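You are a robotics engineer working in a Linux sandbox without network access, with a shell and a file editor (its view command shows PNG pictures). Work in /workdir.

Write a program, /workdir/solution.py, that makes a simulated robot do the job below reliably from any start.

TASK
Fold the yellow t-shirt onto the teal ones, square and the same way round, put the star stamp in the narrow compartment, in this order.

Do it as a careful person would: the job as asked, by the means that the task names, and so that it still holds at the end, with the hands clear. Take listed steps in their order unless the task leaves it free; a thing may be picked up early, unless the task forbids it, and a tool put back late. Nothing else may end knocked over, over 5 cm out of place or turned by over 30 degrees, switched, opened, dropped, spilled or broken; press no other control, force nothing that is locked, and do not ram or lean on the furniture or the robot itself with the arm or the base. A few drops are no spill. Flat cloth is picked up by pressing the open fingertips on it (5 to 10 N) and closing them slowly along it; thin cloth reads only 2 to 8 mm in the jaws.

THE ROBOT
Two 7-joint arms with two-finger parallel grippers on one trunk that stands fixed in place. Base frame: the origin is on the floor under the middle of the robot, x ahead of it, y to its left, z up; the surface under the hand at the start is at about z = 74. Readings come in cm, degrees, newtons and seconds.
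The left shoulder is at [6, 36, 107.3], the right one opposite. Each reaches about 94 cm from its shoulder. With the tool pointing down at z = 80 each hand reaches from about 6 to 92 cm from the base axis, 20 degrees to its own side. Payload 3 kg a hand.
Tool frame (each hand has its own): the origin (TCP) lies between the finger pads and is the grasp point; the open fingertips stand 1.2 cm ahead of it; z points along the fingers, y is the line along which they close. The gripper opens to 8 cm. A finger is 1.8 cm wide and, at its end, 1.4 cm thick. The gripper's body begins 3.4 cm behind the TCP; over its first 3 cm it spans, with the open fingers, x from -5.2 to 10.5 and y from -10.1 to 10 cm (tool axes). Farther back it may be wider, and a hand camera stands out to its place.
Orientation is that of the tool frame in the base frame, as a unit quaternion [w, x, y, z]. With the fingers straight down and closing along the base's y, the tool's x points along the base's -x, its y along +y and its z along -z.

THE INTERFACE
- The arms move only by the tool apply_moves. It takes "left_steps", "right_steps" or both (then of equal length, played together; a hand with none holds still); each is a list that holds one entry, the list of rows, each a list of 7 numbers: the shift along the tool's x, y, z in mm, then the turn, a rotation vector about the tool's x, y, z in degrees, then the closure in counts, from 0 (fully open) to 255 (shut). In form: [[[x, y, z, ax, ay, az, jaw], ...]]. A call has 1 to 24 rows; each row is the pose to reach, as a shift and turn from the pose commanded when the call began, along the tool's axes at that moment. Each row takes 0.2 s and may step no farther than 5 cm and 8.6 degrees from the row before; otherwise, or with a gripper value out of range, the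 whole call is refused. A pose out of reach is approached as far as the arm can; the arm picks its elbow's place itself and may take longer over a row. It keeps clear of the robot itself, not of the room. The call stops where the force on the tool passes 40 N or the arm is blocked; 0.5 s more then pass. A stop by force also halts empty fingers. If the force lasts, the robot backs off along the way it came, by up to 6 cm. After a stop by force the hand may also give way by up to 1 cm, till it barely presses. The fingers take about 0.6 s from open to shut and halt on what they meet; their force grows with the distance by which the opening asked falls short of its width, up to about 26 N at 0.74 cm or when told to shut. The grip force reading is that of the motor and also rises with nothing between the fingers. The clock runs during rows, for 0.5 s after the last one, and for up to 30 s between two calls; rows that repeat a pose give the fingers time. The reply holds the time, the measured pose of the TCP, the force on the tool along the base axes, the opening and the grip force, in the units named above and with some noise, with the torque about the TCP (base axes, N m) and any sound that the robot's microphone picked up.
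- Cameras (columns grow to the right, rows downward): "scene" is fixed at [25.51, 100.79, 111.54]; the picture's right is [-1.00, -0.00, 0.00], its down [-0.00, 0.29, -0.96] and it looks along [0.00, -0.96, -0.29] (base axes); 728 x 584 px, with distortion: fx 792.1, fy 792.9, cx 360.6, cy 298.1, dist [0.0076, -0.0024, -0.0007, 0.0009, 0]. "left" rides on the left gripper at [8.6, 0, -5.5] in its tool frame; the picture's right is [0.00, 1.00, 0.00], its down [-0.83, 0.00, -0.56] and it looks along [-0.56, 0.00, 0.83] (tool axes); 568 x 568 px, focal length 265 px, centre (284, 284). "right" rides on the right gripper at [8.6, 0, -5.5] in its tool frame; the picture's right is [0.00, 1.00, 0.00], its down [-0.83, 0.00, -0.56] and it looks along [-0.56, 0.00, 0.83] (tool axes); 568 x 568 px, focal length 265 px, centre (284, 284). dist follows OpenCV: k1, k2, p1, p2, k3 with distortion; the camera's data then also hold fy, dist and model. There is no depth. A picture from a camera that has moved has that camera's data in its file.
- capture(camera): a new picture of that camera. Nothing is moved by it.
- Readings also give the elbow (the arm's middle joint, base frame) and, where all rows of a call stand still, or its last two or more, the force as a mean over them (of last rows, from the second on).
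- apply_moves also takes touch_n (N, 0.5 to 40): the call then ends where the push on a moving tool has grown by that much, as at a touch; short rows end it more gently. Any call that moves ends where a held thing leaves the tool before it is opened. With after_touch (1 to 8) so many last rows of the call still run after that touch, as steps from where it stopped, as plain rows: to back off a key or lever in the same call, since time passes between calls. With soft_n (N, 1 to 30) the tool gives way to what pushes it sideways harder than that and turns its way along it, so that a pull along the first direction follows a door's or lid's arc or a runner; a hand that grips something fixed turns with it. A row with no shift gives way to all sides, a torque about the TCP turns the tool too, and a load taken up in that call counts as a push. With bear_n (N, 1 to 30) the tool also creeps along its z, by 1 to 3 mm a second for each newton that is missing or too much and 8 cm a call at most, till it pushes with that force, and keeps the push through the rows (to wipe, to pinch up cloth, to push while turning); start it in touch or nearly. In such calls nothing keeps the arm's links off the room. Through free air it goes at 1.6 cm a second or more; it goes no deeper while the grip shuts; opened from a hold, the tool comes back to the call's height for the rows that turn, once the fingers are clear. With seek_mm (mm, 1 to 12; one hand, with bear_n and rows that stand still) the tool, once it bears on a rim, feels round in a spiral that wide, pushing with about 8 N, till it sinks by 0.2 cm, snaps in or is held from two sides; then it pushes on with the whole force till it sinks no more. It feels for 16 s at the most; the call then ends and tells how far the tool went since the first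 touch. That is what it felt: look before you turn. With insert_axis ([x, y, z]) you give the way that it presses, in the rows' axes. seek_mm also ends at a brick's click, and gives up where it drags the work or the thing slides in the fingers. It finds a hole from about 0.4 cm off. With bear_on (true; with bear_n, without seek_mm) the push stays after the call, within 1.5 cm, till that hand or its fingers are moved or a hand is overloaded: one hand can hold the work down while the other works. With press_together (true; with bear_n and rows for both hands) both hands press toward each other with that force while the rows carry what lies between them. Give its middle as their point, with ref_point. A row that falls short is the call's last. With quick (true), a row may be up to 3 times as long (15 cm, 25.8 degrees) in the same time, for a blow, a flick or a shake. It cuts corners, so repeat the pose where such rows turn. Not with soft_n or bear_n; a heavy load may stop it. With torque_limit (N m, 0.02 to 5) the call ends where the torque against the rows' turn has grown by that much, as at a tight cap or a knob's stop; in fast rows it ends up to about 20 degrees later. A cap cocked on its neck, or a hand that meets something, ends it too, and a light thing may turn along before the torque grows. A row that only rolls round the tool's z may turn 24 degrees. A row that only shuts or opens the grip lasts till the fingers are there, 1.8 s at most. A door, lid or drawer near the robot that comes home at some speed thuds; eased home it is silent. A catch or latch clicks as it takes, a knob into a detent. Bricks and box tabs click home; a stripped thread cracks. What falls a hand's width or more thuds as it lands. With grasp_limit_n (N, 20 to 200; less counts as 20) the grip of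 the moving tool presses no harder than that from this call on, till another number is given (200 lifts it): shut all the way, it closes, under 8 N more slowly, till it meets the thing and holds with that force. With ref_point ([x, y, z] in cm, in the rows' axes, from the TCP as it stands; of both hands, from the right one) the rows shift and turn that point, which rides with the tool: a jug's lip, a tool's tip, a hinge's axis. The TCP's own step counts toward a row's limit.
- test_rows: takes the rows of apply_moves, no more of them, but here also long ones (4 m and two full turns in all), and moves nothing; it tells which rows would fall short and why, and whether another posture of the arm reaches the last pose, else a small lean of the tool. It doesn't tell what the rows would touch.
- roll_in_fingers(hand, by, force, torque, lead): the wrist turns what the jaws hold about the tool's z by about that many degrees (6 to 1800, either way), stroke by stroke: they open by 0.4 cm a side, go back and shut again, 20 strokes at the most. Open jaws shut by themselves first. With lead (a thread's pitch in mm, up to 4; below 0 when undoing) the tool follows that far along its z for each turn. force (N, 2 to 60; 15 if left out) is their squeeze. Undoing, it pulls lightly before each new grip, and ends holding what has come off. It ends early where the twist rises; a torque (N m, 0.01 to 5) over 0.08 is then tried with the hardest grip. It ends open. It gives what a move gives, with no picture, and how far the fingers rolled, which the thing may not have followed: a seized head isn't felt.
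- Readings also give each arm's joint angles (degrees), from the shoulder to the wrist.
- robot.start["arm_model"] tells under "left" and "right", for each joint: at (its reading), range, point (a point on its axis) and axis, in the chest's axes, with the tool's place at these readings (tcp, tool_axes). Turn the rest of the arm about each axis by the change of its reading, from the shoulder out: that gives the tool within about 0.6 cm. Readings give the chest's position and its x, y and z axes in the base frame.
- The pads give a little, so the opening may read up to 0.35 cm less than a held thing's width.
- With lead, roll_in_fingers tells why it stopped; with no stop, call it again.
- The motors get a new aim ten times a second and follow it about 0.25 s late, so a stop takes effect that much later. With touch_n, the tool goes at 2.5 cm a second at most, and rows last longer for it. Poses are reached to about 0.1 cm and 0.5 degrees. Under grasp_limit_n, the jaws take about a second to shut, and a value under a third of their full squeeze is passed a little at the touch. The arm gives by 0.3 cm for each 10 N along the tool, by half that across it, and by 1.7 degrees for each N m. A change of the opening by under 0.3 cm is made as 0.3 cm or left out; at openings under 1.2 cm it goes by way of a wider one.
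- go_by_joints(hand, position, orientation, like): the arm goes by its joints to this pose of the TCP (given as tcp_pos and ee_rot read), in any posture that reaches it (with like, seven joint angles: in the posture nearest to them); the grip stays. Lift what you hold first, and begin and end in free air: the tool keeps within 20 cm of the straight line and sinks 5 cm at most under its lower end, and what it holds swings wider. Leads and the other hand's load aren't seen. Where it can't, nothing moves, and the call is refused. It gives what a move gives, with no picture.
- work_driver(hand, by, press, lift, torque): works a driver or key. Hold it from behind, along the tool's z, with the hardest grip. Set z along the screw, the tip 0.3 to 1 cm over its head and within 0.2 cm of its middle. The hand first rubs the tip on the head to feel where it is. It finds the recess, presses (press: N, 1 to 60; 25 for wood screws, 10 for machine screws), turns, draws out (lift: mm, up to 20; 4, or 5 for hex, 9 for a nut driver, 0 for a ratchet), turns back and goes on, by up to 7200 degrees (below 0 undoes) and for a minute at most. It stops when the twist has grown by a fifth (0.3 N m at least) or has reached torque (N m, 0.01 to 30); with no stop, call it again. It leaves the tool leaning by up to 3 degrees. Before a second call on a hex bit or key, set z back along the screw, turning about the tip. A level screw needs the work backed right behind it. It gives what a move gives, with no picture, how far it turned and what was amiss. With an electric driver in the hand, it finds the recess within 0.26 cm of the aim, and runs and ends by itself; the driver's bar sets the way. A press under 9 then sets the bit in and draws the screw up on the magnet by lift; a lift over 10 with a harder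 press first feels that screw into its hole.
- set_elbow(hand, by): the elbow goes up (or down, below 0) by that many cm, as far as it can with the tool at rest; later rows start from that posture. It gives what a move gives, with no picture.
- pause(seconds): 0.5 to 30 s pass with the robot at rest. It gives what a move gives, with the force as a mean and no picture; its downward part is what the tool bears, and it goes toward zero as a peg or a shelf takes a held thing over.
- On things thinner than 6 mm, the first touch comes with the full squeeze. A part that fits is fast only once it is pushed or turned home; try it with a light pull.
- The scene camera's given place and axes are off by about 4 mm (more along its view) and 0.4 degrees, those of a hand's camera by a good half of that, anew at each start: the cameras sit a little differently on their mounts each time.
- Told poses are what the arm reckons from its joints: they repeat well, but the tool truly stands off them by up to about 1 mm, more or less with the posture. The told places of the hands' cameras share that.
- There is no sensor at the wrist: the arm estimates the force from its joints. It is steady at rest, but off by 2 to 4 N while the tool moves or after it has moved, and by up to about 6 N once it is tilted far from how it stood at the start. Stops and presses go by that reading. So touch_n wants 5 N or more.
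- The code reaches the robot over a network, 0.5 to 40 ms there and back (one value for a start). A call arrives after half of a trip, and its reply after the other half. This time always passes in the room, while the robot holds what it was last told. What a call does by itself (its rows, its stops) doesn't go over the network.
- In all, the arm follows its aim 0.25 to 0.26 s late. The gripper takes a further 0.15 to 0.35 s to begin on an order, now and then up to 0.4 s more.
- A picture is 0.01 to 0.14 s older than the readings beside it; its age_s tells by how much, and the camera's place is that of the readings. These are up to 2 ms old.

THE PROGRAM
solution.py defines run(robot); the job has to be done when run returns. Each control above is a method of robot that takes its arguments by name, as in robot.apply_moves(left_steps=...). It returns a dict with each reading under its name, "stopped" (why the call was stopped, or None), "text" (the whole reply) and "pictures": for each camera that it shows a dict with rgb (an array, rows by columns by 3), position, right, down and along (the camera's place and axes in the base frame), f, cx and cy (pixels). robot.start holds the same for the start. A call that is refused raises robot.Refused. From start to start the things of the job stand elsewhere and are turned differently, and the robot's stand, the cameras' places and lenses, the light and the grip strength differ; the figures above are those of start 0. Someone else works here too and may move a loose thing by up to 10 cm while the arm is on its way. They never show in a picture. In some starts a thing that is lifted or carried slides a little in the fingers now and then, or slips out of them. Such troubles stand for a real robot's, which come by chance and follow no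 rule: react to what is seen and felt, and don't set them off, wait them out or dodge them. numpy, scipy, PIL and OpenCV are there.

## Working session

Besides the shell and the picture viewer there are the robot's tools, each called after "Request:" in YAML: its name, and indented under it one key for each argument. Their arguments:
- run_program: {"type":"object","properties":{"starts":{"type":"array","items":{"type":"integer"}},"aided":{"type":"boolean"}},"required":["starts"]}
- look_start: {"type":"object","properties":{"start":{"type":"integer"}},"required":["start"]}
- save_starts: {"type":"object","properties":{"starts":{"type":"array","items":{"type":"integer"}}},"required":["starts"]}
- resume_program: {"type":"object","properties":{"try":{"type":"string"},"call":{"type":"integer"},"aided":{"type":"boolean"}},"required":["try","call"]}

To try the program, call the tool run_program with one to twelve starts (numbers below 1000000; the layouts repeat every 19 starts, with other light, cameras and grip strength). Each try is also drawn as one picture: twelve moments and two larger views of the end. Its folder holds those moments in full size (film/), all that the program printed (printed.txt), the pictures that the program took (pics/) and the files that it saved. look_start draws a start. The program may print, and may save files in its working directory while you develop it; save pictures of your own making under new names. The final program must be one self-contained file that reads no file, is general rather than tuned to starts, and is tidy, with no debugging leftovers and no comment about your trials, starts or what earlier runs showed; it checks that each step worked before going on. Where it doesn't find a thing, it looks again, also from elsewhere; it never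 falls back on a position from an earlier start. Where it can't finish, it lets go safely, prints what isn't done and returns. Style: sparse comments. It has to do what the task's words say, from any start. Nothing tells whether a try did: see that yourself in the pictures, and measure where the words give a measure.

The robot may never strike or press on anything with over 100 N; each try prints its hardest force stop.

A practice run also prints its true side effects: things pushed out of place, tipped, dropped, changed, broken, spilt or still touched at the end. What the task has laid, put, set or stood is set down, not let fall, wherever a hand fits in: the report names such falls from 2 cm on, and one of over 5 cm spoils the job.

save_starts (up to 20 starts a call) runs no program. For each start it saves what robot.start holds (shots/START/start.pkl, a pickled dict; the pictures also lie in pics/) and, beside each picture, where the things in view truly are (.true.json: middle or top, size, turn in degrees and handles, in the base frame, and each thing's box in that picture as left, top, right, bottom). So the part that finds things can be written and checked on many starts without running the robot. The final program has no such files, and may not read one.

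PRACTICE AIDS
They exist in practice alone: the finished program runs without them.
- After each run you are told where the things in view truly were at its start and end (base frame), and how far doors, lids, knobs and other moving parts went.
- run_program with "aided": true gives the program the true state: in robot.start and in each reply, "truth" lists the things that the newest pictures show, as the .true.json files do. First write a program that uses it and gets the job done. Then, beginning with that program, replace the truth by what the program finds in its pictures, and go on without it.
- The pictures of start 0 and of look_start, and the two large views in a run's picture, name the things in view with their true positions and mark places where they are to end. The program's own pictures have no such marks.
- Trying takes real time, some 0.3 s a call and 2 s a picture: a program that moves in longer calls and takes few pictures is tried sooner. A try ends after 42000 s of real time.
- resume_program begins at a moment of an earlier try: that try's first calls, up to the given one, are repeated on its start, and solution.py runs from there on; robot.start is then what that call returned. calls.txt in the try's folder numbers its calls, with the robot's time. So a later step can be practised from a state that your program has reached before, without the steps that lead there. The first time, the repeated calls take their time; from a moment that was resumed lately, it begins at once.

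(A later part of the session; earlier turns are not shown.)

```bash
cd /workdir; cat src/base.py src/see.py
```

```text
"""Spread and fold the yellow t-shirt, lay it on the teal pile, then put the stamp in the narrow compartment."""
import math
from collections import namedtuple

import cv2
import numpy as np
from scipy import ndimage, optimize
from scipy.spatial.transform import Rotation as Rot

HANDS = ("left", "right")
OTHER = {"left": "right", "right": "left"}
SIDE = {"left": 1.0, "right": -1.0}
UP = np.array([0.0, 0.0, 1.0])
TOOL_LENGTH, WRIST_OFFSET, ARM_FOLDED, ARM_SPAN = 20.7, 8.8, 23.0, 70.5
TIP = 1.4
HAND_BOX = np.array([[x, y, z] for x in (-5.2, 10.5) for y in (-10.1, 10.1) for z in (-3.4, -9.0)])

# yaw: where the hand's camera looks, in degrees; tilt: how far and which way the fingers lean from straight down
Pose = namedtuple("Pose", "p yaw tilt gap", defaults=(None,) * 4)


class Trouble(Exception):
    """A step did not work and has to be tried anew."""


class Spoilt(Trouble):
    """The shirt does not lie as it should and has to be spread out anew."""


def unit(v):
    v = np.asarray(v, float)
    return v / (np.linalg.norm(v) + 1e-12)


def heading(deg):
    return np.array([math.cos(math.radians(deg)), math.sin(math.radians(deg))])


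def bearing(v):
    return math.degrees(math.atan2(v[1], v[0]))


def wrap(deg):
    return (deg + 180.0) % 360.0 - 180.0


def left_of(v):
    return np.array([-v[1], v[0]])


def at(xy, z):
    return np.array([xy[0], xy[1], z], float)


def for_hand(value, h):
    return value[h] if isinstance(value, dict) else value


def tool_axes(yaw, tilt):
    lean = Rot.from_rotvec([tilt[1], -tilt[0], 0.0], degrees=True)
    return (lean * Rot.from_euler("z", yaw, degrees=True)).as_matrix() @ np.diag([-1.0, 1.0, -1.0])


def angle_between(a, b):
    return math.degrees(math.acos(np.clip((np.trace(a.T @ b) - 1) / 2, -1, 1)))


class Arms:
    """Moves both hands through poses given in the base frame."""

    def __init__(self, robot):
        self.robot = robot
        self.state = dict(robot.start)
        chest = np.array(robot.start["chest position"], float)
        self.shoulder = {h: chest + robot.start["arm_model"][h]["point"][0] for h in HANDS}
        self.aim_gap = {h: self.gap(h) for h in HANDS}
        self.turn = {h: 0.0 for h in HANDS}

    def note(self, reply):
        self.state.update(reply)
        return reply

    def pos(self, h):
        return np.array(self.state[h + "_tcp_pos"], float)

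    def axes(self, h):
        w, x, y, z = self.state[h + "_ee_rot"]
        return Rot.from_quat([x, y, z, w]).as_matrix()

    def gap(self, h):
        return self.state[h + "_finger_gap"]

    def pose(self, h):
        axes = self.axes(h)
        tilt = unit(axes[:2, 2]) * math.degrees(math.acos(np.clip(-axes[2, 2], -1, 1)))
        flat = axes.T @ tool_axes(0.0, tilt)
        yaw = math.degrees(math.atan2(flat[1, 0], flat[0, 0]))
        return Pose(self.pos(h), self.turn[h] + wrap(yaw - self.turn[h]), tilt, self.aim_gap[h])

    def azimuth(self, h, p):
        return bearing(np.asarray(p)[:2] - self.shoulder[h][:2])

    def stretch(self, h, p, tilt):
        """How far the wrist is from the shoulder in this pose."""
        size = np.linalg.norm(tilt)
        z = at(unit(tilt) * math.sin(math.radians(size)), -math.cos(math.radians(size)))
        v = p - TOOL_LENGTH * z - self.shoulder[h]
        along = v @ z
        return math.hypot(along, np.linalg.norm(v - along * z) - WRIST_OFFSET)

    def reaches(self, h, p, tilt):
        return ARM_FOLDED <= self.stretch(h, p, tilt) <= ARM_SPAN

    def lean_to_reach(self, h, p, tilt):
        way = heading(self.azimuth(h, p)) * (1 if self.stretch(h, p, tilt) > ARM_FOLDED else -1)
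        for extra in np.arange(0.0, 62.0, 0.5):
            if self.reaches(h, p, tilt + extra * way):
                break
        return tilt + extra * way

    def wrist_allows(self, h, p, yaw):
        return -195 <= SIDE[h] * (yaw - self.azimuth(h, p)) <= 108

    def move(self, step=4.6, hold=0, ease=False, **kw):
        """Go through each hand's poses (fields left out stay as they are); other arguments go to apply_moves."""
        ways = {h: kw.pop(h) for h in HANDS if h in kw}
        ways = {h: w if isinstance(w, list) else [w] for h, w in ways.items()}
        legs = max(len(w) for w in ways.values())
        dense = {h: self._trace(h, w + [Pose()] * (legs - len(w))) for h, w in ways.items()}
        cost = np.max([[max(np.linalg.norm(b[0].p - a[0].p) / step, angle_between(a[1], b[1]) / 7.0, 1e-4)
                        for a, b in zip(d, d[1:])] for d in dense.values()], axis=0)
        run = np.r_[0.0, np.cumsum(cost)]
        if ease:
            pace = np.clip(np.sqrt(np.minimum(run + 0.25, run[-1] - run + 0.08)[1:] / 2.5), 0.1, 1.0)
            run = np.r_[0.0, np.cumsum(cost / pace)]
        stops = [0, len(cost)] if ease else range(0, len(cost) + 1, len(cost) // legs)
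        marks = []
        for a, b in zip(stops, stops[1:]):
            n = max(1, math.ceil(run[b] - run[a] - 0.02))
            marks += list(np.interp(np.linspace(run[a], run[b], n + 1)[1:], run, np.arange(len(run))))
        marks += marks[-1:] * hold
        rows = {h: [self._between(d, m) for m in marks] for h, d in dense.items()}
        size = math.ceil(len(marks) / math.ceil(len(marks) / 24))
        for i in range(0, len(marks), size):
            stopped = self._play({h: r[i:i + size] for h, r in rows.items()}, kw)
            if stopped:
                if "as much as was asked" not in stopped: log(self, "STOP " + stopped[:110], False)  #DBG
                return stopped
        return None

    def go(self, **kw):
        stopped = self.move(**kw)
        if stopped:
            raise Trouble(stopped)

    def _trace(self, h, way):
        a = self.pose(h)
        poses = [a]
        for goal in way:
            b = Pose(*(old if new is None else np.asarray(new, float) for old, new in zip(a, goal)))
            for k in np.linspace(0, 1, 21)[1:]:
                p, yaw, tilt, gap = (u + (v - u) * k for u, v in zip(a, b))
                poses.append(Pose(p, yaw, self.lean_to_reach(h, p, tilt), gap))
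            a = b
        return [(q, tool_axes(q.yaw, q.tilt)) for q in poses]

    @staticmethod
    def _between(dense, mark):
        i = min(int(mark), len(dense) - 2)
        return Pose(*(u + (v - u) * (mark - i) for u, v in zip(dense[i][0], dense[i + 1][0])))

    def _play(self, rows, options):
        steps = {}
        for h, poses in rows.items():
            p0, back = self.pos(h), self.axes(h).T
            steps[h + "_steps"] = [[[*(back @ (q.p - p0) * 10).tolist(),
                                     *Rot.from_matrix(back @ tool_axes(q.yaw, q.tilt)).as_rotvec(degrees=True).tolist(),
                                     round(255 * (1 - float(np.clip(q.gap, 0, 8)) / 8))] for q in poses]]
        reply = self.note(self.robot.apply_moves(**steps, **options))
        for h, poses in rows.items():
            self.turn[h] = float(poses[len(poses) // 2].yaw)
            self.turn[h] = self.pose(h).yaw
            self.aim_gap[h] = float(poses[-1].gap)
        short = [h for h, poses in rows.items() if np.linalg.norm(self.pos(h) - poses[-1].p) > 1.5
                 or angle_between(self.axes(h), tool_axes(poses[-1].yaw, poses[-1].tilt)) > 10]
        if short and not reply["stopped"]: log(self, f"SHORT {short} {[rows[h][-1].p.round() for h in short]} " + " | ".join(l for l in reply["text"].splitlines() if "row" in l)[:600], False)  #DBG
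        return reply["stopped"] or (f"the {short[0]} arm fell short" if short else None)

    def shake(self, hands=HANDS):
        """Swing what the hands hold to and fro."""
        swings = [(6, 0), (-6, 0), (-6, 0), (6, 0), (6, 0), (-6, 0), (-6, 0), (0, 5), (0, -5), (0, 5), (0, -5), (0, 0), (0, 0), (0, 0), (0, 0)]
        poses = {h: self.pose(h) for h in hands}
        self._play({h: [q._replace(p=q.p + [x, 0, z]) for x, z in swings] for h, q in poses.items()}, {"quick": True})
        log(self, "shaken")  #DBG

    def upright(self, hands=HANDS):
        """Bring an arm whose elbow has swung aside back into its plain posture."""
        for h in hands:
            joints, pose = self.state[h + "_joint angles"], self.pose(h)
            if abs(joints[2]) > 30:
                out = SIDE[h] * self.azimuth(h, pose.p)
                like = [-out, 0, 0, joints[3], 0, 60, SIDE[h] * pose.yaw - out]
                try:
                    self.note(self.robot.go_by_joints(hand=h, position=pose.p.tolist(), orientation=self.state[h + "_ee_rot"], like=like))
                except self.robot.Refused:
                    self.note(self.robot.set_elbow(hand=h, by=25))
                log(self, f"upright {h} {joints} -> {self.state[h + '_joint angles']}", False)  #DBG

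    def wait(self, seconds):
        self.note(self.robot.pause(seconds=seconds))

    def picture(self, camera):
        pic = self.note(self.robot.capture(camera=camera))["pictures"][camera]
        return {k: np.asarray(v) for k, v in pic.items()} | {"gap": self.state.get(camera + "_finger_gap", 8)}


CELL = 0.2
MAP_X, MAP_Y = (12.0, 112.0), (-88.0, 80.0)


def project(pic, points):
    d = np.asarray(points, float) - pic["position"]
    z = np.maximum(d @ pic["along"], 1e-3)
    return np.stack([pic["cx"] + pic["f"] * (d @ pic["right"]) / z, pic["cy"] + pic["f"] * (d @ pic["down"]) / z], -1)


def ray(pic, uv):
    uv = np.asarray(uv, float)
    return (pic["along"] + (uv[..., :1] - pic["cx"]) / pic["f"] * pic["right"]
            + (uv[..., 1:] - pic["cy"]) / pic["f"] * pic["down"])


def on_plane(pic, uv, z):
    d = ray(pic, uv)
    return pic["position"] + d * (z - pic["position"][2]) / d[..., 2:]


def sample(image, uv, outside=0):
    """Values of a one-channel image at (column, row) places."""
    uv = np.asarray(uv, float)
    return ndimage.map_coordinates(image, [uv[..., 1], uv[..., 0]], order=1, cval=outside)


def chroma(rgb, blur=0.8):
    """Log ratios red/green and green/blue, which shadows hardly change."""
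    im = np.log(cv2.GaussianBlur(rgb.astype(np.float32), (0, 0), blur) + 6)
    return im[..., 0] - im[..., 1], im[..., 1] - im[..., 2]


def yellowness(rgb):
    """High for the shirt and low for wood; where red is overexposed, its usual share stands in."""
    rg, gb = chroma(rgb)
    clipped = np.clip((cv2.GaussianBlur(rgb[..., 0], (0, 0), 0.8) - 225.0) / 20, 0, 1)
    usual = np.median(np.r_[rg[(rg > 0) & (clipped == 0)], 0.0])
    return gb - 1.5 * np.maximum(rg, np.maximum(0.08, clipped * (usual - 0.03)))


def unhidden(pic):
    """The part of a hand camera's picture that the hand leaves free."""
    h, w = pic["rgb"].shape[:2]
    if pic.get("gap", 8) < 7.5:
        return np.repeat(np.arange(h)[:, None] < 0.59 * h, w, 1).astype(np.uint8)
    free = np.array([[0, 0], [1, 0], [1, .76], [.79, .6], [.65, .6], [.65, .76], [.73, .83],
                     [.27, .83], [.35, .76], [.35, .6], [.21, .6], [0, .76]]) * [w, h]
    return cv2.fillPoly(np.zeros((h, w), np.uint8), [free.astype(np.int32)], 1)


def disc(radius):
    return cv2.getStructuringElement(cv2.MORPH_ELLIPSE, (2 * int(round(radius)) + 1,) * 2)


def largest(mask):
    n, labels, stats, _ = cv2.connectedComponentsWithStats(mask.astype(np.uint8))
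    if n < 2:
        return np.zeros(mask.shape, np.uint8)
    return (labels == 1 + np.argmax(stats[1:, cv2.CC_STAT_AREA])).astype(np.uint8)


def yellow_mask(rgb, valid):
    """The largest yellow patch, cut halfway between its own colour and that of its surroundings."""
    y = yellowness(rgb)
    valid = valid > 0
    lit = valid & (rgb.max(-1) > 25)
    if lit.sum() < 500:
        return np.zeros(y.shape, np.uint8)
    top = np.percentile(y[lit], 99.6)
    seed = largest(cv2.morphologyEx(((y > max(top - 0.2, 0.22)) & lit).astype(np.uint8), cv2.MORPH_OPEN, disc(2)))
    if seed.sum() < 150:
        return np.zeros(y.shape, np.uint8)
    inside = np.median(y[seed > 0])
    ring = (cv2.dilate(seed, disc(25)) > 0) & valid & (y < inside - 0.2)
    outside = np.median(y[ring]) if ring.sum() > 50 else inside - 0.4
    mask = ((y > outside + 0.45 * (inside - outside)) & valid).astype(np.uint8)
    mask = cv2.morphologyEx(cv2.morphologyEx(mask, cv2.MORPH_CLOSE, disc(2)), cv2.MORPH_OPEN, disc(1))
    return ndimage.binary_fill_holes(largest(mask)).astype(np.uint8)


def to_map(xy):
    xy = np.asarray(xy, float)
    return np.stack([(MAP_Y[1] - xy[..., 1]) / CELL, (MAP_X[1] - xy[..., 0]) / CELL], -1)


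def from_map(uv):
    uv = np.asarray(uv, float)
    return np.stack([MAP_X[1] - uv[..., 1] * CELL, MAP_Y[1] - uv[..., 0] * CELL], -1)


def plan_view(pic, z):
    """The picture as seen from straight above on the level z (up is away from the robot), and where it is known."""
    cols, rows = np.meshgrid(np.arange(round((MAP_Y[1] - MAP_Y[0]) / CELL)), np.arange(round((MAP_X[1] - MAP_X[0]) / CELL)))
    xy = from_map(np.stack([cols, rows], -1))
    uv = project(pic, np.dstack([xy, np.full(cols.shape, z)])).astype(np.float32)
    return (cv2.remap(pic["rgb"], uv[..., 0], uv[..., 1], cv2.INTER_LINEAR, borderMode=cv2.BORDER_REPLICATE),
            cv2.remap(unhidden(pic), uv[..., 0], uv[..., 1], cv2.INTER_NEAREST))


def outline_of(points, spacing=0.25):
    """Evenly spaced points round a polygon, anticlockwise."""
    if np.sum(points[:, 0] * np.roll(points[:, 1], -1) - points[:, 1] * np.roll(points[:, 0], -1)) < 0:
        points = points[::-1]
    points = np.vstack([points, points[:1]])
    run = np.r_[0, np.cumsum(np.linalg.norm(np.diff(points, axis=0), axis=1))]
    even = np.arange(0, run[-1], spacing)
    return np.stack([np.interp(even, run, points[:, k]) for k in (0, 1)], -1)


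def outline(mask):
    contour = max(cv2.findContours(mask, cv2.RETR_EXTERNAL, cv2.CHAIN_APPROX_NONE)[0], key=len)[:, 0]
    return outline_of(ndimage.gaussian_filter1d(from_map(contour), 1.2, axis=0, mode="wrap"))


Corner = namedtuple("Corner", "p inward angle")


def corners(points, arm=10, blunt=135):
    """The outward corners of an outline."""
    back, ahead = np.roll(points, arm, 0) - points, np.roll(points, -arm, 0) - points
    angle = np.degrees(np.arctan2(ahead[:, 0] * back[:, 1] - ahead[:, 1] * back[:, 0], np.sum(ahead * back, 1))) % 360
    sharp = (angle == ndimage.minimum_filter1d(angle, arm + 1, mode="wrap")) & (angle < blunt)
    return [Corner(points[i], unit(unit(back[i]) + unit(ahead[i])), angle[i]) for i in np.flatnonzero(sharp)]


class Cloth:
    """The yellow shirt as one picture shows it, lying on the level z."""

    def __init__(self, pic, z):
        self.pic = pic  #DBG
        self.z = z
        self.rgb, self.known = plan_view(pic, z)
        self.mask = yellow_mask(self.rgb, self.known)
        self.area = self.mask.sum() * CELL ** 2
        self.found = self.area > 60
        if self.found:
            self.edge = outline(self.mask)
            self.centre = from_map(np.argwhere(self.mask).mean(0)[::-1])
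            self.corners = corners(self.edge)
            self.whole = (cv2.dilate(self.mask, disc(2)) > self.known).sum() < 30
            self.depth = (cv2.distanceTransform(self.mask, cv2.DIST_L2, 5)
                          - cv2.distanceTransform(1 - self.mask, cv2.DIST_L2, 5)) * CELL

    def inside(self, xy):
        """How far points lie inside the outline (below 0: outside)."""
        return sample(self.depth, to_map(np.atleast_2d(xy)), -20.0)

    def has_moved(self, pic):
        """Whether a later picture shows cloth well outside this outline, or none well inside it."""
        now = Cloth(pic, self.z)
        wrong = (now.known > 0) & np.where(now.mask > 0, self.depth < -1.8, self.depth > 1.8)
        log_wrong(wrong.sum() * CELL ** 2)  #DBG
        return wrong.sum() * CELL ** 2 > 20


class Box:
    """A rectangle on the table."""

    def __init__(self, centre, turn, size):
        self.size = np.array(size)
        self.put(centre, turn)

    def put(self, centre, turn):
        self.centre, self.turn = np.array(centre), wrap(turn)
        self.axes = np.array([heading(turn), heading(turn + 90)])

    def local(self, xy):
        return (xy - self.centre) @ self.axes.T

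    def place(self, own):
        return self.centre + np.asarray(own, float) @ self.axes

    def outside(self, xy):
        return np.max(np.abs(self.local(xy)) - self.size / 2, axis=-1)


class Outline(Box):
    """The rectangle that an outline keeps to, with its first axis near `way`."""

    def __init__(self, edge, way):
        centre, size, turn = cv2.minAreaRect(edge.astype(np.float32))
        quarters = round((bearing(way) - turn) / 90)
        guess = [*centre, turn + 90 * quarters, *(size[::-1] if quarters % 2 else size)]
        v = optimize.least_squares(lambda v: Box(v[:2], v[2], v[3:]).outside(edge), guess, loss="soft_l1", f_scale=0.2).x
        super().__init__(v[:2], v[2], v[3:])
        self.own = self.local(edge)
        self.bulge = np.abs(self.own).max(0) - self.size / 2
        self.dent = -self.outside(edge).min()  #DBG

    def end(self, sign, band=6.5):
        """How far the outline reaches along the first axis, near its middle."""
        return sign * np.max(sign * self.own[np.abs(self.own[:, 1]) < band, 0])

    def end_at(self, sign, across):
        """How far the outline reaches along the first axis, this far to the left of its middle."""
        off = np.where(sign * self.own[:, 0] > 0, np.abs(self.own[:, 1] - across), np.inf)
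        return float(np.median(self.own[off < off.min() + 0.9, 0]))

    @property
    def length(self):
        return self.end(1) - self.end(-1)


def patches(mask, least):
    """The middles and areas of the patches of a mask, largest first."""
    _, _, stats, middles = cv2.connectedComponentsWithStats(mask.astype(np.uint8))
    order = 1 + np.argsort(-stats[1:, cv2.CC_STAT_AREA])
    return [(middles[i], stats[i, cv2.CC_STAT_AREA]) for i in order if stats[i, cv2.CC_STAT_AREA] >= least]


def teal_mask(rgb, valid):
    rg, _ = chroma(rgb)
    seed = largest(cv2.morphologyEx(((rg < -0.3) & (valid > 0)).astype(np.uint8), cv2.MORPH_OPEN, disc(3)))
    if seed.sum() < 300:
        return np.zeros(rg.shape, np.uint8)
    mask = (rg < (np.median(rg[seed > 0]) + 0.15) / 2) & (valid > 0)
    return ndimage.binary_fill_holes(largest(cv2.morphologyEx(mask.astype(np.uint8), cv2.MORPH_OPEN, disc(1)))).astype(np.uint8)


def stars(rgb, mask):
    """The red and the blue patches printed on a shirt."""
    rg, gb = chroma(rgb)
    inner = cv2.erode(mask, disc(3)) > 0
    if not inner.any():
        return [], []
    red = inner & (rg > max(np.median(rg[inner]), 0) + 0.4)
    blue = inner & (gb < min(np.median(gb[inner]) - 0.3, 0))
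    return patches(red, 12), patches(blue, 40)


def meeting_point(pics, places):
    """The point nearest to the lines of sight through these places."""
    planes = [np.eye(3) - np.outer(*[unit(ray(pic, uv))] * 2) for pic, uv in zip(pics, places)]
    return np.linalg.solve(sum(planes), sum(m @ pic["position"] for m, pic in zip(planes, pics)))


def star_places(pic, z):
    """Where the blue, the left red and the right red star of the top teal shirt lie, or None."""
    red, blue = stars(pic["rgb"], teal_mask(pic["rgb"], np.ones(pic["rgb"].shape[:2])))
    if len(red) < 2 or not blue:
        return None
    middle, *pair = on_plane(pic, [blue[0][0], red[0][0], red[1][0]], z)[:, :2]
    return np.array([middle, *sorted(pair, key=lambda p: -left_of(2 * middle - sum(pair)) @ p)])


class Pile(Outline):
    """The top teal shirt: its outline, which points to the collar, its stars and its height."""

    def __init__(self, edge, places, top):
        super().__init__(edge, places[0] - places[1:].mean(0))
        self.top, self.marks = top, self.local(places)

    def has_moved(self, pic):
        """Whether the picture shows teal cloth on the table well away from this outline."""
        places = on_plane(pic, np.argwhere(teal_mask(pic["rgb"], unhidden(pic)))[:, ::-1], self.top - 2)[:, :2]
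        return np.sum((self.outside(places) > 3.5) & (self.outside(places) < 14)) > 120


def find_pile(pics):
    """The top teal shirt from two pictures, or None."""
    marks = [stars(pic["rgb"], teal_mask(pic["rgb"], unhidden(pic))) for pic in pics]
    if not all(len(red) >= 2 and blue for red, blue in marks):
        return None
    middle = meeting_point(pics, [blue[0][0] for _, blue in marks])
    rgb, known = plan_view(pics[-1], middle[2] - 0.5)
    mask = teal_mask(rgb, known)
    if not mask.any() or (cv2.dilate(mask, disc(2)) > known).any():
        return None
    places = star_places(pics[-1], middle[2])
    return Pile(outline(mask), places, middle[2])


def table_limits(pic, z):
    """x of the table's near edge and y of its right edge, where the wood ends; None for one that is not in view."""
    rgb, known = plan_view(pic, z)
    rg, gb = chroma(rgb, 1.5)
    warm = np.where((known > 0) & (cv2.dilate(yellow_mask(rgb, known), disc(5)) == 0), rg + gb, np.nan)

    def end_of_wood(strip):
        profile = np.array([np.nanmedian(line) if np.isfinite(line).sum() > 30 else np.nan for line in strip])
        drop = np.nan_to_num(np.array([profile[i - 12:i - 2].mean() - profile[i + 2:i + 12].mean()
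                                       for i in range(12, len(profile) - 12)]))
        i = int(np.argmax(drop))
        steep = np.nan_to_num(profile[i + 4:i + 19] - profile[i + 6:i + 21])
        return i + 5 + int(np.argmax(steep)) if drop[i] > 0.12 else None

    (c0, r0), (c1, r1) = to_map([[55, -10], [14, -50]]).astype(int)
    row = end_of_wood(warm[r0:r1, c0:c1])
    near = None if row is None else float(from_map([0, r0 + row])[0])
    (c0, r0), (c1, r1) = to_map([[90, -45], [42, -87]]).astype(int)
    col = end_of_wood(warm[r0:r1, c0:c1].T)
    return near, None if col is None else float(from_map([c0 + col, 0])[1])


def lowest_point(pics, top):
    """The lowest tip of the shirt that hangs from `top`, carved out of its silhouettes."""
    span = np.arange(-15, 15.1, 0.4)
    heights = np.arange(top[2] - 62, top[2] - 6, 0.4)
    grid = np.stack(np.meshgrid(top[0] + span, top[1] + span, heights, indexing="ij"), -1)
    miss, seen = np.zeros(grid.shape[:3]), np.zeros(grid.shape[:3])
    for pic in pics:
        free = unhidden(pic)
        mask = yellow_mask(pic["rgb"], np.ones_like(free))
        if not mask.any():
            continue
        uv = project(pic, grid)
        visible = sample(np.maximum(free, mask).astype(np.float32), uv) > 0.5
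        away = sample(cv2.distanceTransform(1 - mask, cv2.DIST_L2, 5), uv) * ((grid - pic["position"]) @ pic["along"]) / pic["f"]
        miss = np.maximum(miss, np.where(visible, away, 0))
        seen += visible
    solid = largest_volume((miss < 0.2) & (seen >= 2))
    if solid is None:
        return None
    floor = np.flatnonzero(solid.any((0, 1)))[0]
    slab = solid[:, :, floor:floor + 4]
    labels, _ = ndimage.label(slab, np.ones((3, 3, 3)))
    tip = np.bincount(labels[:, :, 0][slab[:, :, 0]]).argmax()
    return at(grid[:, :, floor:floor + 4][labels == tip].mean(0), heights[floor])


def largest_volume(solid):
    labels, n = ndimage.label(solid, np.ones((3, 3, 3)))
    return labels == 1 + np.bincount(labels[solid])[1:].argmax() if n else None
```

```bash
cd /workdir; cat src/shape.py src/stamp_see.py src/act.py
```

```text
# Half the outline of a t-shirt as (along, across), from the middle of the hem to the back of the neck.
HALF_SHIRT = np.array([[0, 0], [0, 15.3], [24.6, 15.6], [24.8, 19.8], [33.3, 24.6], [38, 15], [43, 4.8], [42, 0]])
HEM, SLEEVE, NECK = HALF_SHIRT[1], HALF_SHIRT[4], HALF_SHIRT[6]
SHOULDER = np.array([37.0, 17.0])
KEY_POINTS = [point * [1, side] for point in (HEM, SLEEVE) for side in (1, -1)]
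BEND = 1.0


class Pattern:
    """The flat shirt's outline, its corners and the distance from it."""

    def __init__(self, half):
        mask = np.zeros((700, 800), np.uint8)
        self.polygon = np.vstack([half, half[-2:0:-1] * [1, -1]])
        cv2.fillPoly(mask, [np.round(self.pixel(self.polygon)).astype(np.int32)], 1)
        self.depth = (cv2.distanceTransform(mask, cv2.DIST_L2, 5) - cv2.distanceTransform(1 - mask, cv2.DIST_L2, 5)) / 10
        ends = zip(self.polygon, np.roll(self.polygon, -1, 0))
        self.edge = np.vstack([np.linspace(a, b, max(1, round(np.linalg.norm(b - a) / 1.2)), endpoint=False) for a, b in ends])
        self.corners = corners(outline_of(self.polygon[::-1]))

    @staticmethod
    def pixel(points):
        return points[..., ::-1] * 10 + [400, 130]

    def inside(self, points):
        pixel = self.pixel(points)
        held = np.clip(pixel, 0, [799, 699])
        return sample(self.depth, held) - np.linalg.norm(pixel - held, axis=-1) / 10


PATTERN = Pattern(HALF_SHIRT)


class Lie:
    """How the shirt lies: the middle of its hem, its heading, and one straight crease beyond which it is turned over."""

    def __init__(self, cloth, values):
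        self.values = np.asarray(values, float)
        self.origin, self.axes = self.values[:2], np.array([heading(values[2]), heading(values[2] + 90)])
        self.normal, self.offset = heading(values[3]), values[4] + heading(values[3]) @ cloth.centre
        self.cloth = cloth

    def own(self, xy):
        return (xy - self.origin) @ self.axes.T

    def beyond(self, xy):
        return xy @ self.normal - self.offset

    def mirrored(self, xy):
        return xy - (2 * self.beyond(xy) + BEND)[..., None] * self.normal

    def place(self, points):
        """Where points of the pattern lie."""
        xy = self.origin + np.asarray(points, float) @ self.axes
        return np.where((self.beyond(xy) > -BEND / 2)[..., None], self.mirrored(xy), xy)

    def layers(self, xy):
        """How far places lie inside the part before the crease and inside the part beyond it."""
        return [PATTERN.inside(self.own(q)) for q in (xy, self.mirrored(xy))]

    def misfit(self):
        edge = self.cloth.edge[::4]
        return np.r_[np.minimum(np.maximum(*self.layers(edge)), -self.beyond(edge)),
                     np.minimum(self.cloth.inside(self.place(PATTERN.edge)), 0)]

    @property
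    def error(self):
        return float(np.sqrt(np.mean(np.minimum(self.misfit() ** 2, 16))))

    def crease_at(self, along):
        """How far to the left of the shirt's middle the crease runs."""
        return -self.beyond(self.origin + along * self.axes[0]) / (self.normal @ self.axes[1] + 1e-9)

    def other_way(self):
        """The same lie, with the part beyond the crease taken as the one that stayed."""
        x, y, turn, normal, offset = self.values
        return Lie(self.cloth, [*self.mirrored(self.origin), wrap(2 * normal + 180 - turn), normal, offset])

    def refined(self, weights=1.0):
        fit = optimize.least_squares(lambda v: Lie(self.cloth, v).misfit() * weights, self.values, loss="soft_l1", f_scale=0.5,
                                     x_scale=[1, 1, 3, 3, 1], diff_step=1e-3, max_nfev=25)
        return Lie(self.cloth, fit.x)

    def on_body(self, shoulders):
        """Which terms of the misfit belong to the body, taken this wide at the top."""
        own = np.vstack([self.own(self.cloth.edge[::4]), PATTERN.edge])
        return np.abs(own[:, 1]) < np.where(own[:, 0] > 20, shoulders, np.inf)

    def by_body(self, shoulders=HEM[1] - 1.5):
        """This lie fitted anew without the sleeves, which often lie short."""
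        lie = self.refined(self.on_body(shoulders))
        return lie.refined(lie.on_body(shoulders))

    def flat(self):
        """The lie without a crease, if the body of the shirt keeps to that."""
        lie = Lie(self.cloth, [*self.values[:3], 0, 100]).by_body(9.0)
        fits = np.sqrt(np.mean(lie.misfit()[lie.on_body(9.0)] ** 2)) < 1.0
        return lie if fits and PATTERN.inside(lie.own(self.cloth.edge)).min() > -3.0 else None


def fit_lie(cloth):
    """The lie that explains the outline best."""
    hull = cv2.approxPolyDP(cv2.convexHull(cloth.edge.astype(np.float32)), 0.8, True)[:, 0]
    creases = [(0.0, 100.0)]
    for a, b in sorted(zip(hull, np.roll(hull, -1, 0)), key=lambda e: -np.linalg.norm(e[1] - e[0]))[:5]:
        normal = unit(left_of(b - a))
        normal *= np.sign(normal @ (a - cloth.centre))
        creases.append((bearing(normal), normal @ (a - cloth.centre)))
    guesses = []
    for seen in cloth.corners:
        for own in PATTERN.corners:
            turn = bearing(seen.inward) - bearing(own.inward)
            origin = seen.p - own.p @ [heading(turn), heading(turn + 90)]
            guesses += [Lie(cloth, [*origin, turn, *crease]) for crease in creases]
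    fits = [guess.refined() for guess in sorted(guesses, key=lambda lie: lie.error)[:14]]
    best = min(fits, key=lambda lie: lie.error, default=None)
    return best.other_way() if best and best.beyond(best.origin + NECK[0] / 2 * best.axes[0]) > 0 else best


STAR_HEIGHT, BLOCK_HALF, KNOB_HEIGHT, KNOB_WIDTH = 1.4, 1.9, 5.1, 2.5
COMPARTMENT, RIM_HEIGHT, FLOOR_HEIGHT = np.array([7.0, 22.4]), 1.6, 0.5


def stars_on_wood(pic, z):
    """Where the picture shows small blue stars on bare wood, with their places on the level z; the plainest first."""
    rg, gb = chroma(pic["rgb"], 0.6)
    cool, yellow = -(rg + gb), yellowness(pic["rgb"])
    wood = max(np.median(np.r_[cool[(cool < -0.15) & (yellow < 0.2)], -0.3]), -0.42)
    count, labels, stats, _ = cv2.connectedComponentsWithStats(((cool > wood + 0.33) & (gb < 0.04)).astype(np.uint8))
    found = []
    for i in range(1, count):
        left, top, width, height, area = stats[i]
        if not 8 <= area <= 4000:
            continue
        window = np.s_[max(top - 8, 0):top + height + 8, max(left - 8, 0):left + width + 8]
        blob = (labels[window] == i).astype(np.uint8)
        near = cv2.dilate(blob, disc(2)) > 0
        ring = (cv2.dilate(blob, disc(4)) > 0) & ~near
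        around, inside = np.median(cool[window][ring]), np.percentile(cool[window][blob > 0], 75)
        weight = np.clip(cool[window] - (2 * around + inside) / 3, 0, (inside - around) / 2) * near
        if np.percentile(cool[window][ring], 80) > wood + 0.3 or inside - around < 0.36 or np.median(yellow[window][ring]) > 0.25:
            continue
        uv = np.array(ndimage.center_of_mass(weight)[::-1]) + [window[1].start, window[0].start]
        place = on_plane(pic, uv, z)
        size = max(width, height) * ((place - pic["position"]) @ pic["along"]) / pic["f"]
        if 0.3 < size < 3.2:
            found.append(((inside - around) * math.sqrt(area), uv, place))
    return [(uv, place) for _, uv, place in sorted(found, key=lambda star: -star[0])]


def fit_stamp(pics, guess, floor):
    """The middle and the turn of the block whose faces carry the stars seen near `guess`, or None."""
    seen = [(pic, uv) for pic in pics for uv, place in stars_on_wood(pic, floor + STAR_HEIGHT) if np.linalg.norm(place[:2] - guess) < 5]

    def misfit(v):
        normals = np.array([heading(v[2] + 90 * k) for k in range(4)])
        gaps = [2 * (v[3] - STAR_HEIGHT)]
        for pic, uv in seen:
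            facing = normals @ unit(pic["position"][:2] - v[:2])
            alone = sum(other is pic for other, _ in seen) == 1
            faces = v[:2] + BLOCK_HALF * normals[facing > (facing.max() - 0.3 if alone else 0)]
            gaps += list(min(faces - on_plane(pic, uv, floor + v[3])[:2], key=np.linalg.norm))
        return np.array(gaps)

    places = np.array([on_plane(pic, uv, floor + STAR_HEIGHT)[:2] for pic, uv in seen]).reshape(-1, 2)
    if len({id(pic) for pic, _ in seen}) < 2 or np.ptp(places, axis=0).max() < BLOCK_HALF * 0.8:
        return None
    start = places.mean(0) + 1.3 * unit(sum(unit(places.mean(0) - pic["position"][:2]) for pic in pics))
    fit = min((optimize.least_squares(misfit, [*start, turn, STAR_HEIGHT], x_scale=[1, 1, 20, 1]) for turn in (0, 22, 45, 67)), key=lambda f: f.cost)
    open("log.txt", "a").write(f"   stamp fit {fit.x.round(2)} n={len(seen)} worst={np.abs(fit.fun).max():.2f}\n")  #DBG
    return (fit.x[:2], fit.x[2]) if np.abs(fit.fun).max() < 0.6 else None


def find_compartment(pic, centre, turn, z):
    """The box of thin wooden walls that lies within a few centimetres of the guess, or None."""
    rg, gb = chroma(pic["rgb"], 1.2)
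    free = unhidden(pic)
    bare = (free > yellow_mask(pic["rgb"], free)) & (rg > 0)
    wood = (bare & (rg + gb > 0.55 * np.median(np.r_[(rg + gb)[bare], 0.0]))).astype(float)
    light = np.log(pic["rgb"].mean(-1) + 6)
    spans = [np.arange(-size / 2 - 4.5, size / 2 + 4.55, 0.1) for size in COMPARTMENT]
    own = np.stack(np.meshgrid(*spans, indexing="ij"), -1)
    fits = []
    for angle in turn + np.arange(-10.0, 10.1):
        axes = np.array([heading(angle), heading(angle + 90)])
        uv = project(pic, np.dstack([centre + own @ axes, np.full(own.shape[:2], z)]))
        usable = ndimage.minimum_filter(sample(wood, uv), 9) > 0.5
        offset, strength, plain = np.zeros(2), np.zeros(2), np.zeros(2)
        for k in (0, 1):
            part = usable & (np.abs(own[..., 1 - k]) < COMPARTMENT[1 - k] / 2 - 1.5)
            bend = ndimage.gaussian_filter(sample(light, uv), 1.2, order=(2 - 2 * k, 2 * k))
            lines = ndimage.gaussian_filter1d(np.abs((bend * part).mean(1 - k)), 2.5) + 1e-4
            apart = round(10 * COMPARTMENT[k])
            pairs = np.sqrt(lines[:-apart] * lines[apart:])[10:-10]
            offset[k], strength[k], plain[k] = spans[k][10 + np.argmax(pairs)] + COMPARTMENT[k] / 2, pairs.max(), np.median(pairs)
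        fits.append((strength[0], min(strength / plain), centre + offset @ axes, angle))
    _, contrast, middle, angle = max(fits, key=lambda fit: fit[0])
    open("log.txt", "a").write(f"   compartment {middle.round(2)} {angle:.1f} contrast {contrast:.1f}\n")  #DBG
    return Box(middle, angle, COMPARTMENT) if contrast > 3 else None


class Bench(Arms):
    """The hands at the table: looking, pinching, hanging and laying cloth."""

    def __init__(self, robot):
        super().__init__(robot)
        self.table = 74.0
        self.near = self.wall = self.pile = None
        self.doubted = np.zeros(2)

    def parked(self, h):
        return Pose([60, 46 * SIDE[h], self.table + 22], 0, [0, 0], 8)

    def view_pose(self, target, height, back=0.0):
        """The camera this high over the table, with the target in the middle of the free part of its picture."""
        eye = np.array([np.clip(target[0] - back, 34, 70 - 0.35 * height), max(target[1], (self.wall or -60) + 16)])
        tilt = np.array([math.degrees(math.atan2(target[0] - eye[0], height)) - 18, 0.0])
        return Pose(at(eye, self.table + height) - tool_axes(0, tilt) @ [8.6, 0, -5.5], 0, tilt, 8)

    def raised(self, h, height):
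        p = self.pos(h)
        return Pose(at(p, max(p[2], self.table + height)))

    def park(self, h):
        if np.linalg.norm(self.pos(h) - self.parked(h).p) > 2:
            self.go(**{h: [self.raised(h, 14), self.parked(h)]})

    def view(self, h, target, height, back=0.0):
        """A picture from above, with the other hand out of the way."""
        self.park(OTHER[h])
        self.go(**{h: [self.raised(h, 14), self.view_pose(target, height, back)]})
        self.upright()
        return self.picture(h)

    def look(self, target, height=54, level=0.4):
        """Find the shirt, first at the target and then all over the table."""
        places = [([55, -35], 58), ([55, 20], 58), ([85, -25], 50), ([85, 25], 50)]
        for _ in range(7):
            pic = self.view("right" if target[1] < 4 else "left", target, height)
            if self.pile.has_moved(pic):
                self.renew_pile()
            cloth = Cloth(pic, self.table + level)
            if cloth.found and cloth.whole:
                return cloth
            if cloth.found:
                target, height = cloth.centre, min(height + 8, 60)
            elif places:
                target, height = places.pop(0)
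        if not cloth.found:
            raise Trouble("the yellow shirt is not in view")
        return cloth

    def find_table(self):
        for target, height, back in (([44, -42], 44, 6), ([38, -45], 36, 0), ([55, -45], 56, 15)):
            near, wall = table_limits(self.view("right", target, height, back), self.table)
            self.near, self.wall = self.near or near, self.wall or wall
            if self.near and self.wall:
                return True
        raise Trouble("the table's edges are not in view")

    def pile_near(self, target):
        """The pile, from two pictures taken side by side, so that the camera's own tilt does not tell on its height."""
        for _ in range(3):
            first = self.view("left", target, 34)
            teal = teal_mask(first["rgb"], unhidden(first))
            if not teal.any():
                return None
            middle = on_plane(first, np.argwhere(teal).mean(0)[::-1], self.table + 4)[:2]
            if np.linalg.norm(middle - target) < 3:
                break
            target = middle
        pile = find_pile([self.view("left", np.add(target, [0, 11]), 34), first])
        if pile: log(self, f"pile {pile.centre.round(2)} {pile.turn:.1f} {pile.size.round(2)} ends {pile.end(-1):.2f} {pile.end(1):.2f} top {pile.top:.2f}", False)  #DBG
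        return pile if pile and 0 < pile.top - self.table < 20 else None

    def find_pile(self):
        for target in ([55, 22], [60, 45], [60, 0], [75, 22]):
            self.pile = self.pile_near(target)
            if self.pile:
                return True
        raise Trouble("the teal shirts are not in view")

    def renew_pile(self):
        """Look for the pile again; while it is partly covered, its last place holds."""
        pile = self.pile_near(self.pile.centre)
        if pile and np.abs(pile.size - self.pile.size).max() < 1.5:
            self.pile = pile

    @property
    def tray(self):
        return Box(self.pile.place([-3, 0]), self.pile.turn, self.pile.size + [12.2, 5.4])

    @property
    def tray_side(self):
        """y of the tray's corner that is farthest to the right."""
        return min(self.tray.place(self.tray.size / 2 * [[-1, -1], [1, -1]])[:, 1])

    def level_at(self, xy):
        """How high above the table the shirt may lie at this place."""
        return self.pile.top + 0.8 - self.table if self.tray.outside(xy) < 0.5 else 0.0

    @property
    def lane(self):
        """y of the middle of the free stretch between the tray and the wall."""
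        return float(np.clip(self.tray_side - 28.5, self.wall + 38, -12))

    def clear_of_room(self, pose, floor):
        axes = tool_axes(pose.yaw, pose.tilt)
        body = pose.p + HAND_BOX @ axes.T
        wrist = pose.p - TOOL_LENGTH * axes[:, 2]
        return min(body[:, 1].min(), wrist[1] - 8) > self.wall + 1.5 and body[:, 2].min() > floor + 1.0

    def pinch_poses(self, h, p, across, most, dip):
        """Every pose in which this hand can close along `across` at p, the finger on that side dipping lower."""
        poses = []
        for yaw in bearing(across) + np.arange(-450, 451, 180):
            if self.wrist_allows(h, p, yaw):
                out = heading(self.azimuth(h, p)) * (1 if self.stretch(h, p, np.zeros(2)) > ARM_FOLDED else -1)
                ahead, aside = (way * np.sign(way @ out) for way in (heading(yaw), heading(yaw + 90)))
                leans = sorted(((a, b) for a in range(32) for b in range(0, most + 1, 3)), key=lambda lean: lean[0] + 5 * lean[1])
                tries = (Pose(p, yaw, a * ahead + b * aside - dip * across) for a, b in leans)
                poses.append(next((q for q in tries if self.reaches(h, p, q.tilt) and self.clear_of_room(q, p[2] - TIP)), None))
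        return [q for q in poses if q]

    def beside_rim(self, xy):
        """The nearest place where the open fingers keep off the tray's rim."""
        tray = self.tray
        if self.pile.outside(xy) < 1.5:
            return xy
        own = tray.local(xy)
        k = np.argmax(np.abs(own) - tray.size / 2)
        own[k] += np.sign(own[k]) * max(0.0, 4.0 - tray.outside(xy))
        return tray.place(own)

    def pinch_pose(self, h, xy, across, prefer=0.0, slack=0, aside=6, dip=0):
        spot = self.beside_rim(np.array([max(xy[0], self.near + 1.5), xy[1]]))
        if np.linalg.norm(spot - xy) > 4 or spot[0] < self.near + 1 or xy[0] < self.near - 1:
            return None
        xy = spot
        for turn in sorted(range(-slack, slack + 1, 15), key=abs):
            poses = self.pinch_poses(h, at(xy, self.table + self.level_at(xy) + TIP), heading(bearing(across) + turn), aside, dip)
            if poses:
                return min(poses, key=lambda q: abs(q.yaw - prefer) + 3 * np.linalg.norm(q.tilt))
        return None

    def pinch(self, poses, cloth=None, width=3.5, above=1.0, still=None):
        """Press the open fingertips on the cloth and shut them; the finger on the side `still` keeps its place."""
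        if len(poses) > 1 and np.linalg.norm(poses["left"].p - poses["right"].p) < 11.5:
            raise Spoilt("the hands would meet")
        for h in set(HANDS) - set(poses):
            self.park(h)
        self.go(**{h: [self.raised(h, 10), q._replace(p=q.p + 10 * UP, gap=width)] for h, q in poses.items()})
        if cloth is not None and np.linalg.norm(cloth.centre - self.doubted) > 0.8 and cloth.has_moved(self.picture(next(iter(poses)))):
            self.doubted = cloth.centre
            raise Trouble("the shirt has been moved")
        self.go(**{h: Pose(q.p + 5.5 * UP) for h, q in poses.items()})
        self.move(**{h: Pose(q.p + above * UP) for h, q in poses.items()}, step=0.5, touch_n=12)
        for h, q in poses.items():
            self.move(**{h: Pose(at(q.p, self.table + TIP - 1))}, step=0.2, touch_n=6)
            log(self, f"touch {h} z={self.pos(h)[2]:.2f} f={self.state[h + '_force'][2]}", False)  #DBG
            if self.pos(h)[2] > q.p[2] + 2.5:
                raise Trouble("something is in the way of the fingers")
        ways = {}
        for h in poses:
            line = self.axes(h)[:2, 1]
            shift = np.zeros(2) if still is None else line * np.sign(line @ for_hand(still, h)) * width / 2
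            ways[h] = [Pose(self.pos(h) + at(k * shift, 0), gap=(1 - k) * width) for k in (0, 0, 0, 0.2, 0.4, 0.6, 0.8, 1)]
        on_wood = all(self.pos(h)[2] < self.table + TIP - 0.08 for h in poses)
        if self.move(**ways, hold=2, bear_n=5 if on_wood else 8):
            self.move(**{h: Pose(at(way[-1].p, self.pos(h)[2] + 0.1), gap=0) for h, way in ways.items()}, hold=4)
        log(self, "pinched")  #DBG
        if not all(self.holds(h) for h in poses):
            self.let_go(poses, still)
            raise Trouble("the pinch caught no cloth")

    def let_go(self, hands, still):
        """Undo a pinch."""
        self.go(**{h: Pose(self.pos(h) + 0.5 * UP) for h in hands})
        self.wipe_off(hands, {h: np.zeros(2) if still is None else -unit(for_hand(still, h)) for h in hands})

    def holds(self, h):
        return self.aim_gap[h] == 0 and 0.05 < self.gap(h) < 1.8

    def check_holds(self, hands, trouble="the shirt slipped from the fingers"):
        if not all(self.holds(h) for h in hands):
            raise Trouble(trouble)

    def wipe_off(self, hands, way, width=3.0):
        """Open the fingers and draw them off over the edge that they held, which lays it flat."""
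        path = ((0, 0, 0.8), (0.4, 0, 1.6), (1.2, 0, width), (2.2, 0, width), (3.2, 0.4, width), (3.8, 2, width), (3.8, 9, width))
        apart = {h: [0, 4 * (h == "left"), 0] for h in hands}
        self.go(**{h: [Pose(self.pos(h) + at(for_hand(way, h) * s, z) + np.multiply(apart[h], z > 2), gap=gap) for s, z, gap in path]
                   for h in hands})

    def put_down(self):
        """Lay what hangs from the hands on the table and let go of it."""
        holder = next((h for h in HANDS[::-1] if self.holds(h) and self.pos(h)[2] > self.table + 14), None)
        for h in HANDS:
            if h != holder:
                self.move(**{h: Pose(gap=max(self.aim_gap[h], 4))}, hold=2)
                self.move(**{h: [self.raised(h, 14), self.parked(h)] if holder else self.raised(h, 14)})
        if holder:
            x, y = max(self.near + 12, 44), max(self.lane, -18) if holder == "left" else self.lane
            self.move(**{holder: [self.raised(holder, 45), Pose([x + 18, y, self.table + 56], -60 * SIDE[holder], [0, 0]),
                                  Pose([x + 16, y, self.table + 30]), Pose([x, y, self.table + 6])]})
            self.move(**{holder: Pose(gap=5)}, hold=2)
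            self.move(**{holder: self.raised(holder, 16)})
        self.upright()

    def level_pose(self, target, distance, yaw, tilt, rise=0.0):
        """The left hand pointing at the target from the side."""
        return Pose(at(target[:2] - distance * heading(yaw), target[2] + rise), yaw, tilt * heading(yaw), 8)

    def take_lowest(self):
        """Let the shirt hang from the right hand and take its lowest tip with the left; gives the length between them."""
        top = np.array([max(self.near + 15, 50), max(self.lane, -22), self.table + 85])
        views = [self.level_pose(top - 46 * UP, distance, way, 58) for distance, way in ((21, -124), (23, -90), (21, -56))]
        self.go(right=[self.raised("right", 30), Pose(top - 8 * UP, 165, [0, 0])],
                left=[self.raised("left", 30), views[0]._replace(p=views[0].p + [-6, 10, 0], tilt=views[0].tilt / 2)], ease=True)
        for depth, yaw in ((1.3, 165), (2.0, 110), (2.8, 55)):
            self.go(right=Pose(top, yaw), left=views[0], hold=4)
            self.check_holds(["right"])
            pics = [self.picture("left")]
            for view in views[1:]:
                self.go(left=view)
                pics.append(self.picture("left"))
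            tip = lowest_point(pics, self.pos("right"))
            if tip is None or tip[2] < self.table + 24:
                raise Trouble("the hanging shirt has no tip to take")
            log(self, f"tip {tip.round(1)}")  #DBG
            below, grip = (self.level_pose(tip, -0.3, -95, 112, rise) for rise in (-6, depth))
            self.go(left=[self.level_pose(tip, 16, -95, 100, -5), below._replace(gap=6.5)])
            self.go(left=[grip._replace(gap=6.5), Pose(), Pose(gap=0)], step=2.5, hold=3)
            log(self, "took")  #DBG
            if self.holds("left"):
                return np.linalg.norm(self.pos("left") - self.pos("right"))
            self.go(left=[Pose(gap=8), below, self.level_pose(tip, 16, -95, 100, -5), views[0]])
        raise Trouble("the hanging tip was missed")

    def side_by_side(self, span, x, height, yaws):
        return {h: Pose([x, self.lane + SIDE[h] * span / 2, self.table + height], yaws[h], [0, 0]) for h in HANDS}

    def lay(self, span, drop, yaws):
        """Lay the shirt that hangs from both hands on the table, drawing it toward the robot."""
        end = max(self.near + 5.5, 38)
        reach = self.shoulder["left"][0] + math.sqrt(90.5 ** 2 - (self.lane + span / 2 - self.shoulder["left"][1]) ** 2)
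        far = min(end + drop + 6, reach)
        self.go(**self.side_by_side(span, far, drop + 4, yaws), ease=True, hold=2)
        log(self, "hangs")  #DBG
        self.check_holds(HANDS)
        path = [self.side_by_side(span, x, z, yaws) for x, z in ((far - 1, drop - 1), (far - 8, drop - 8), (end + 7, 7.5), (end + 2.5, 3.5), (end, 2.0))]
        self.go(**{h: [q[h] for q in path] for h in HANDS}, step=3.5)
        log(self, "laid")  #DBG
        self.wipe_off(HANDS, heading(180))
```

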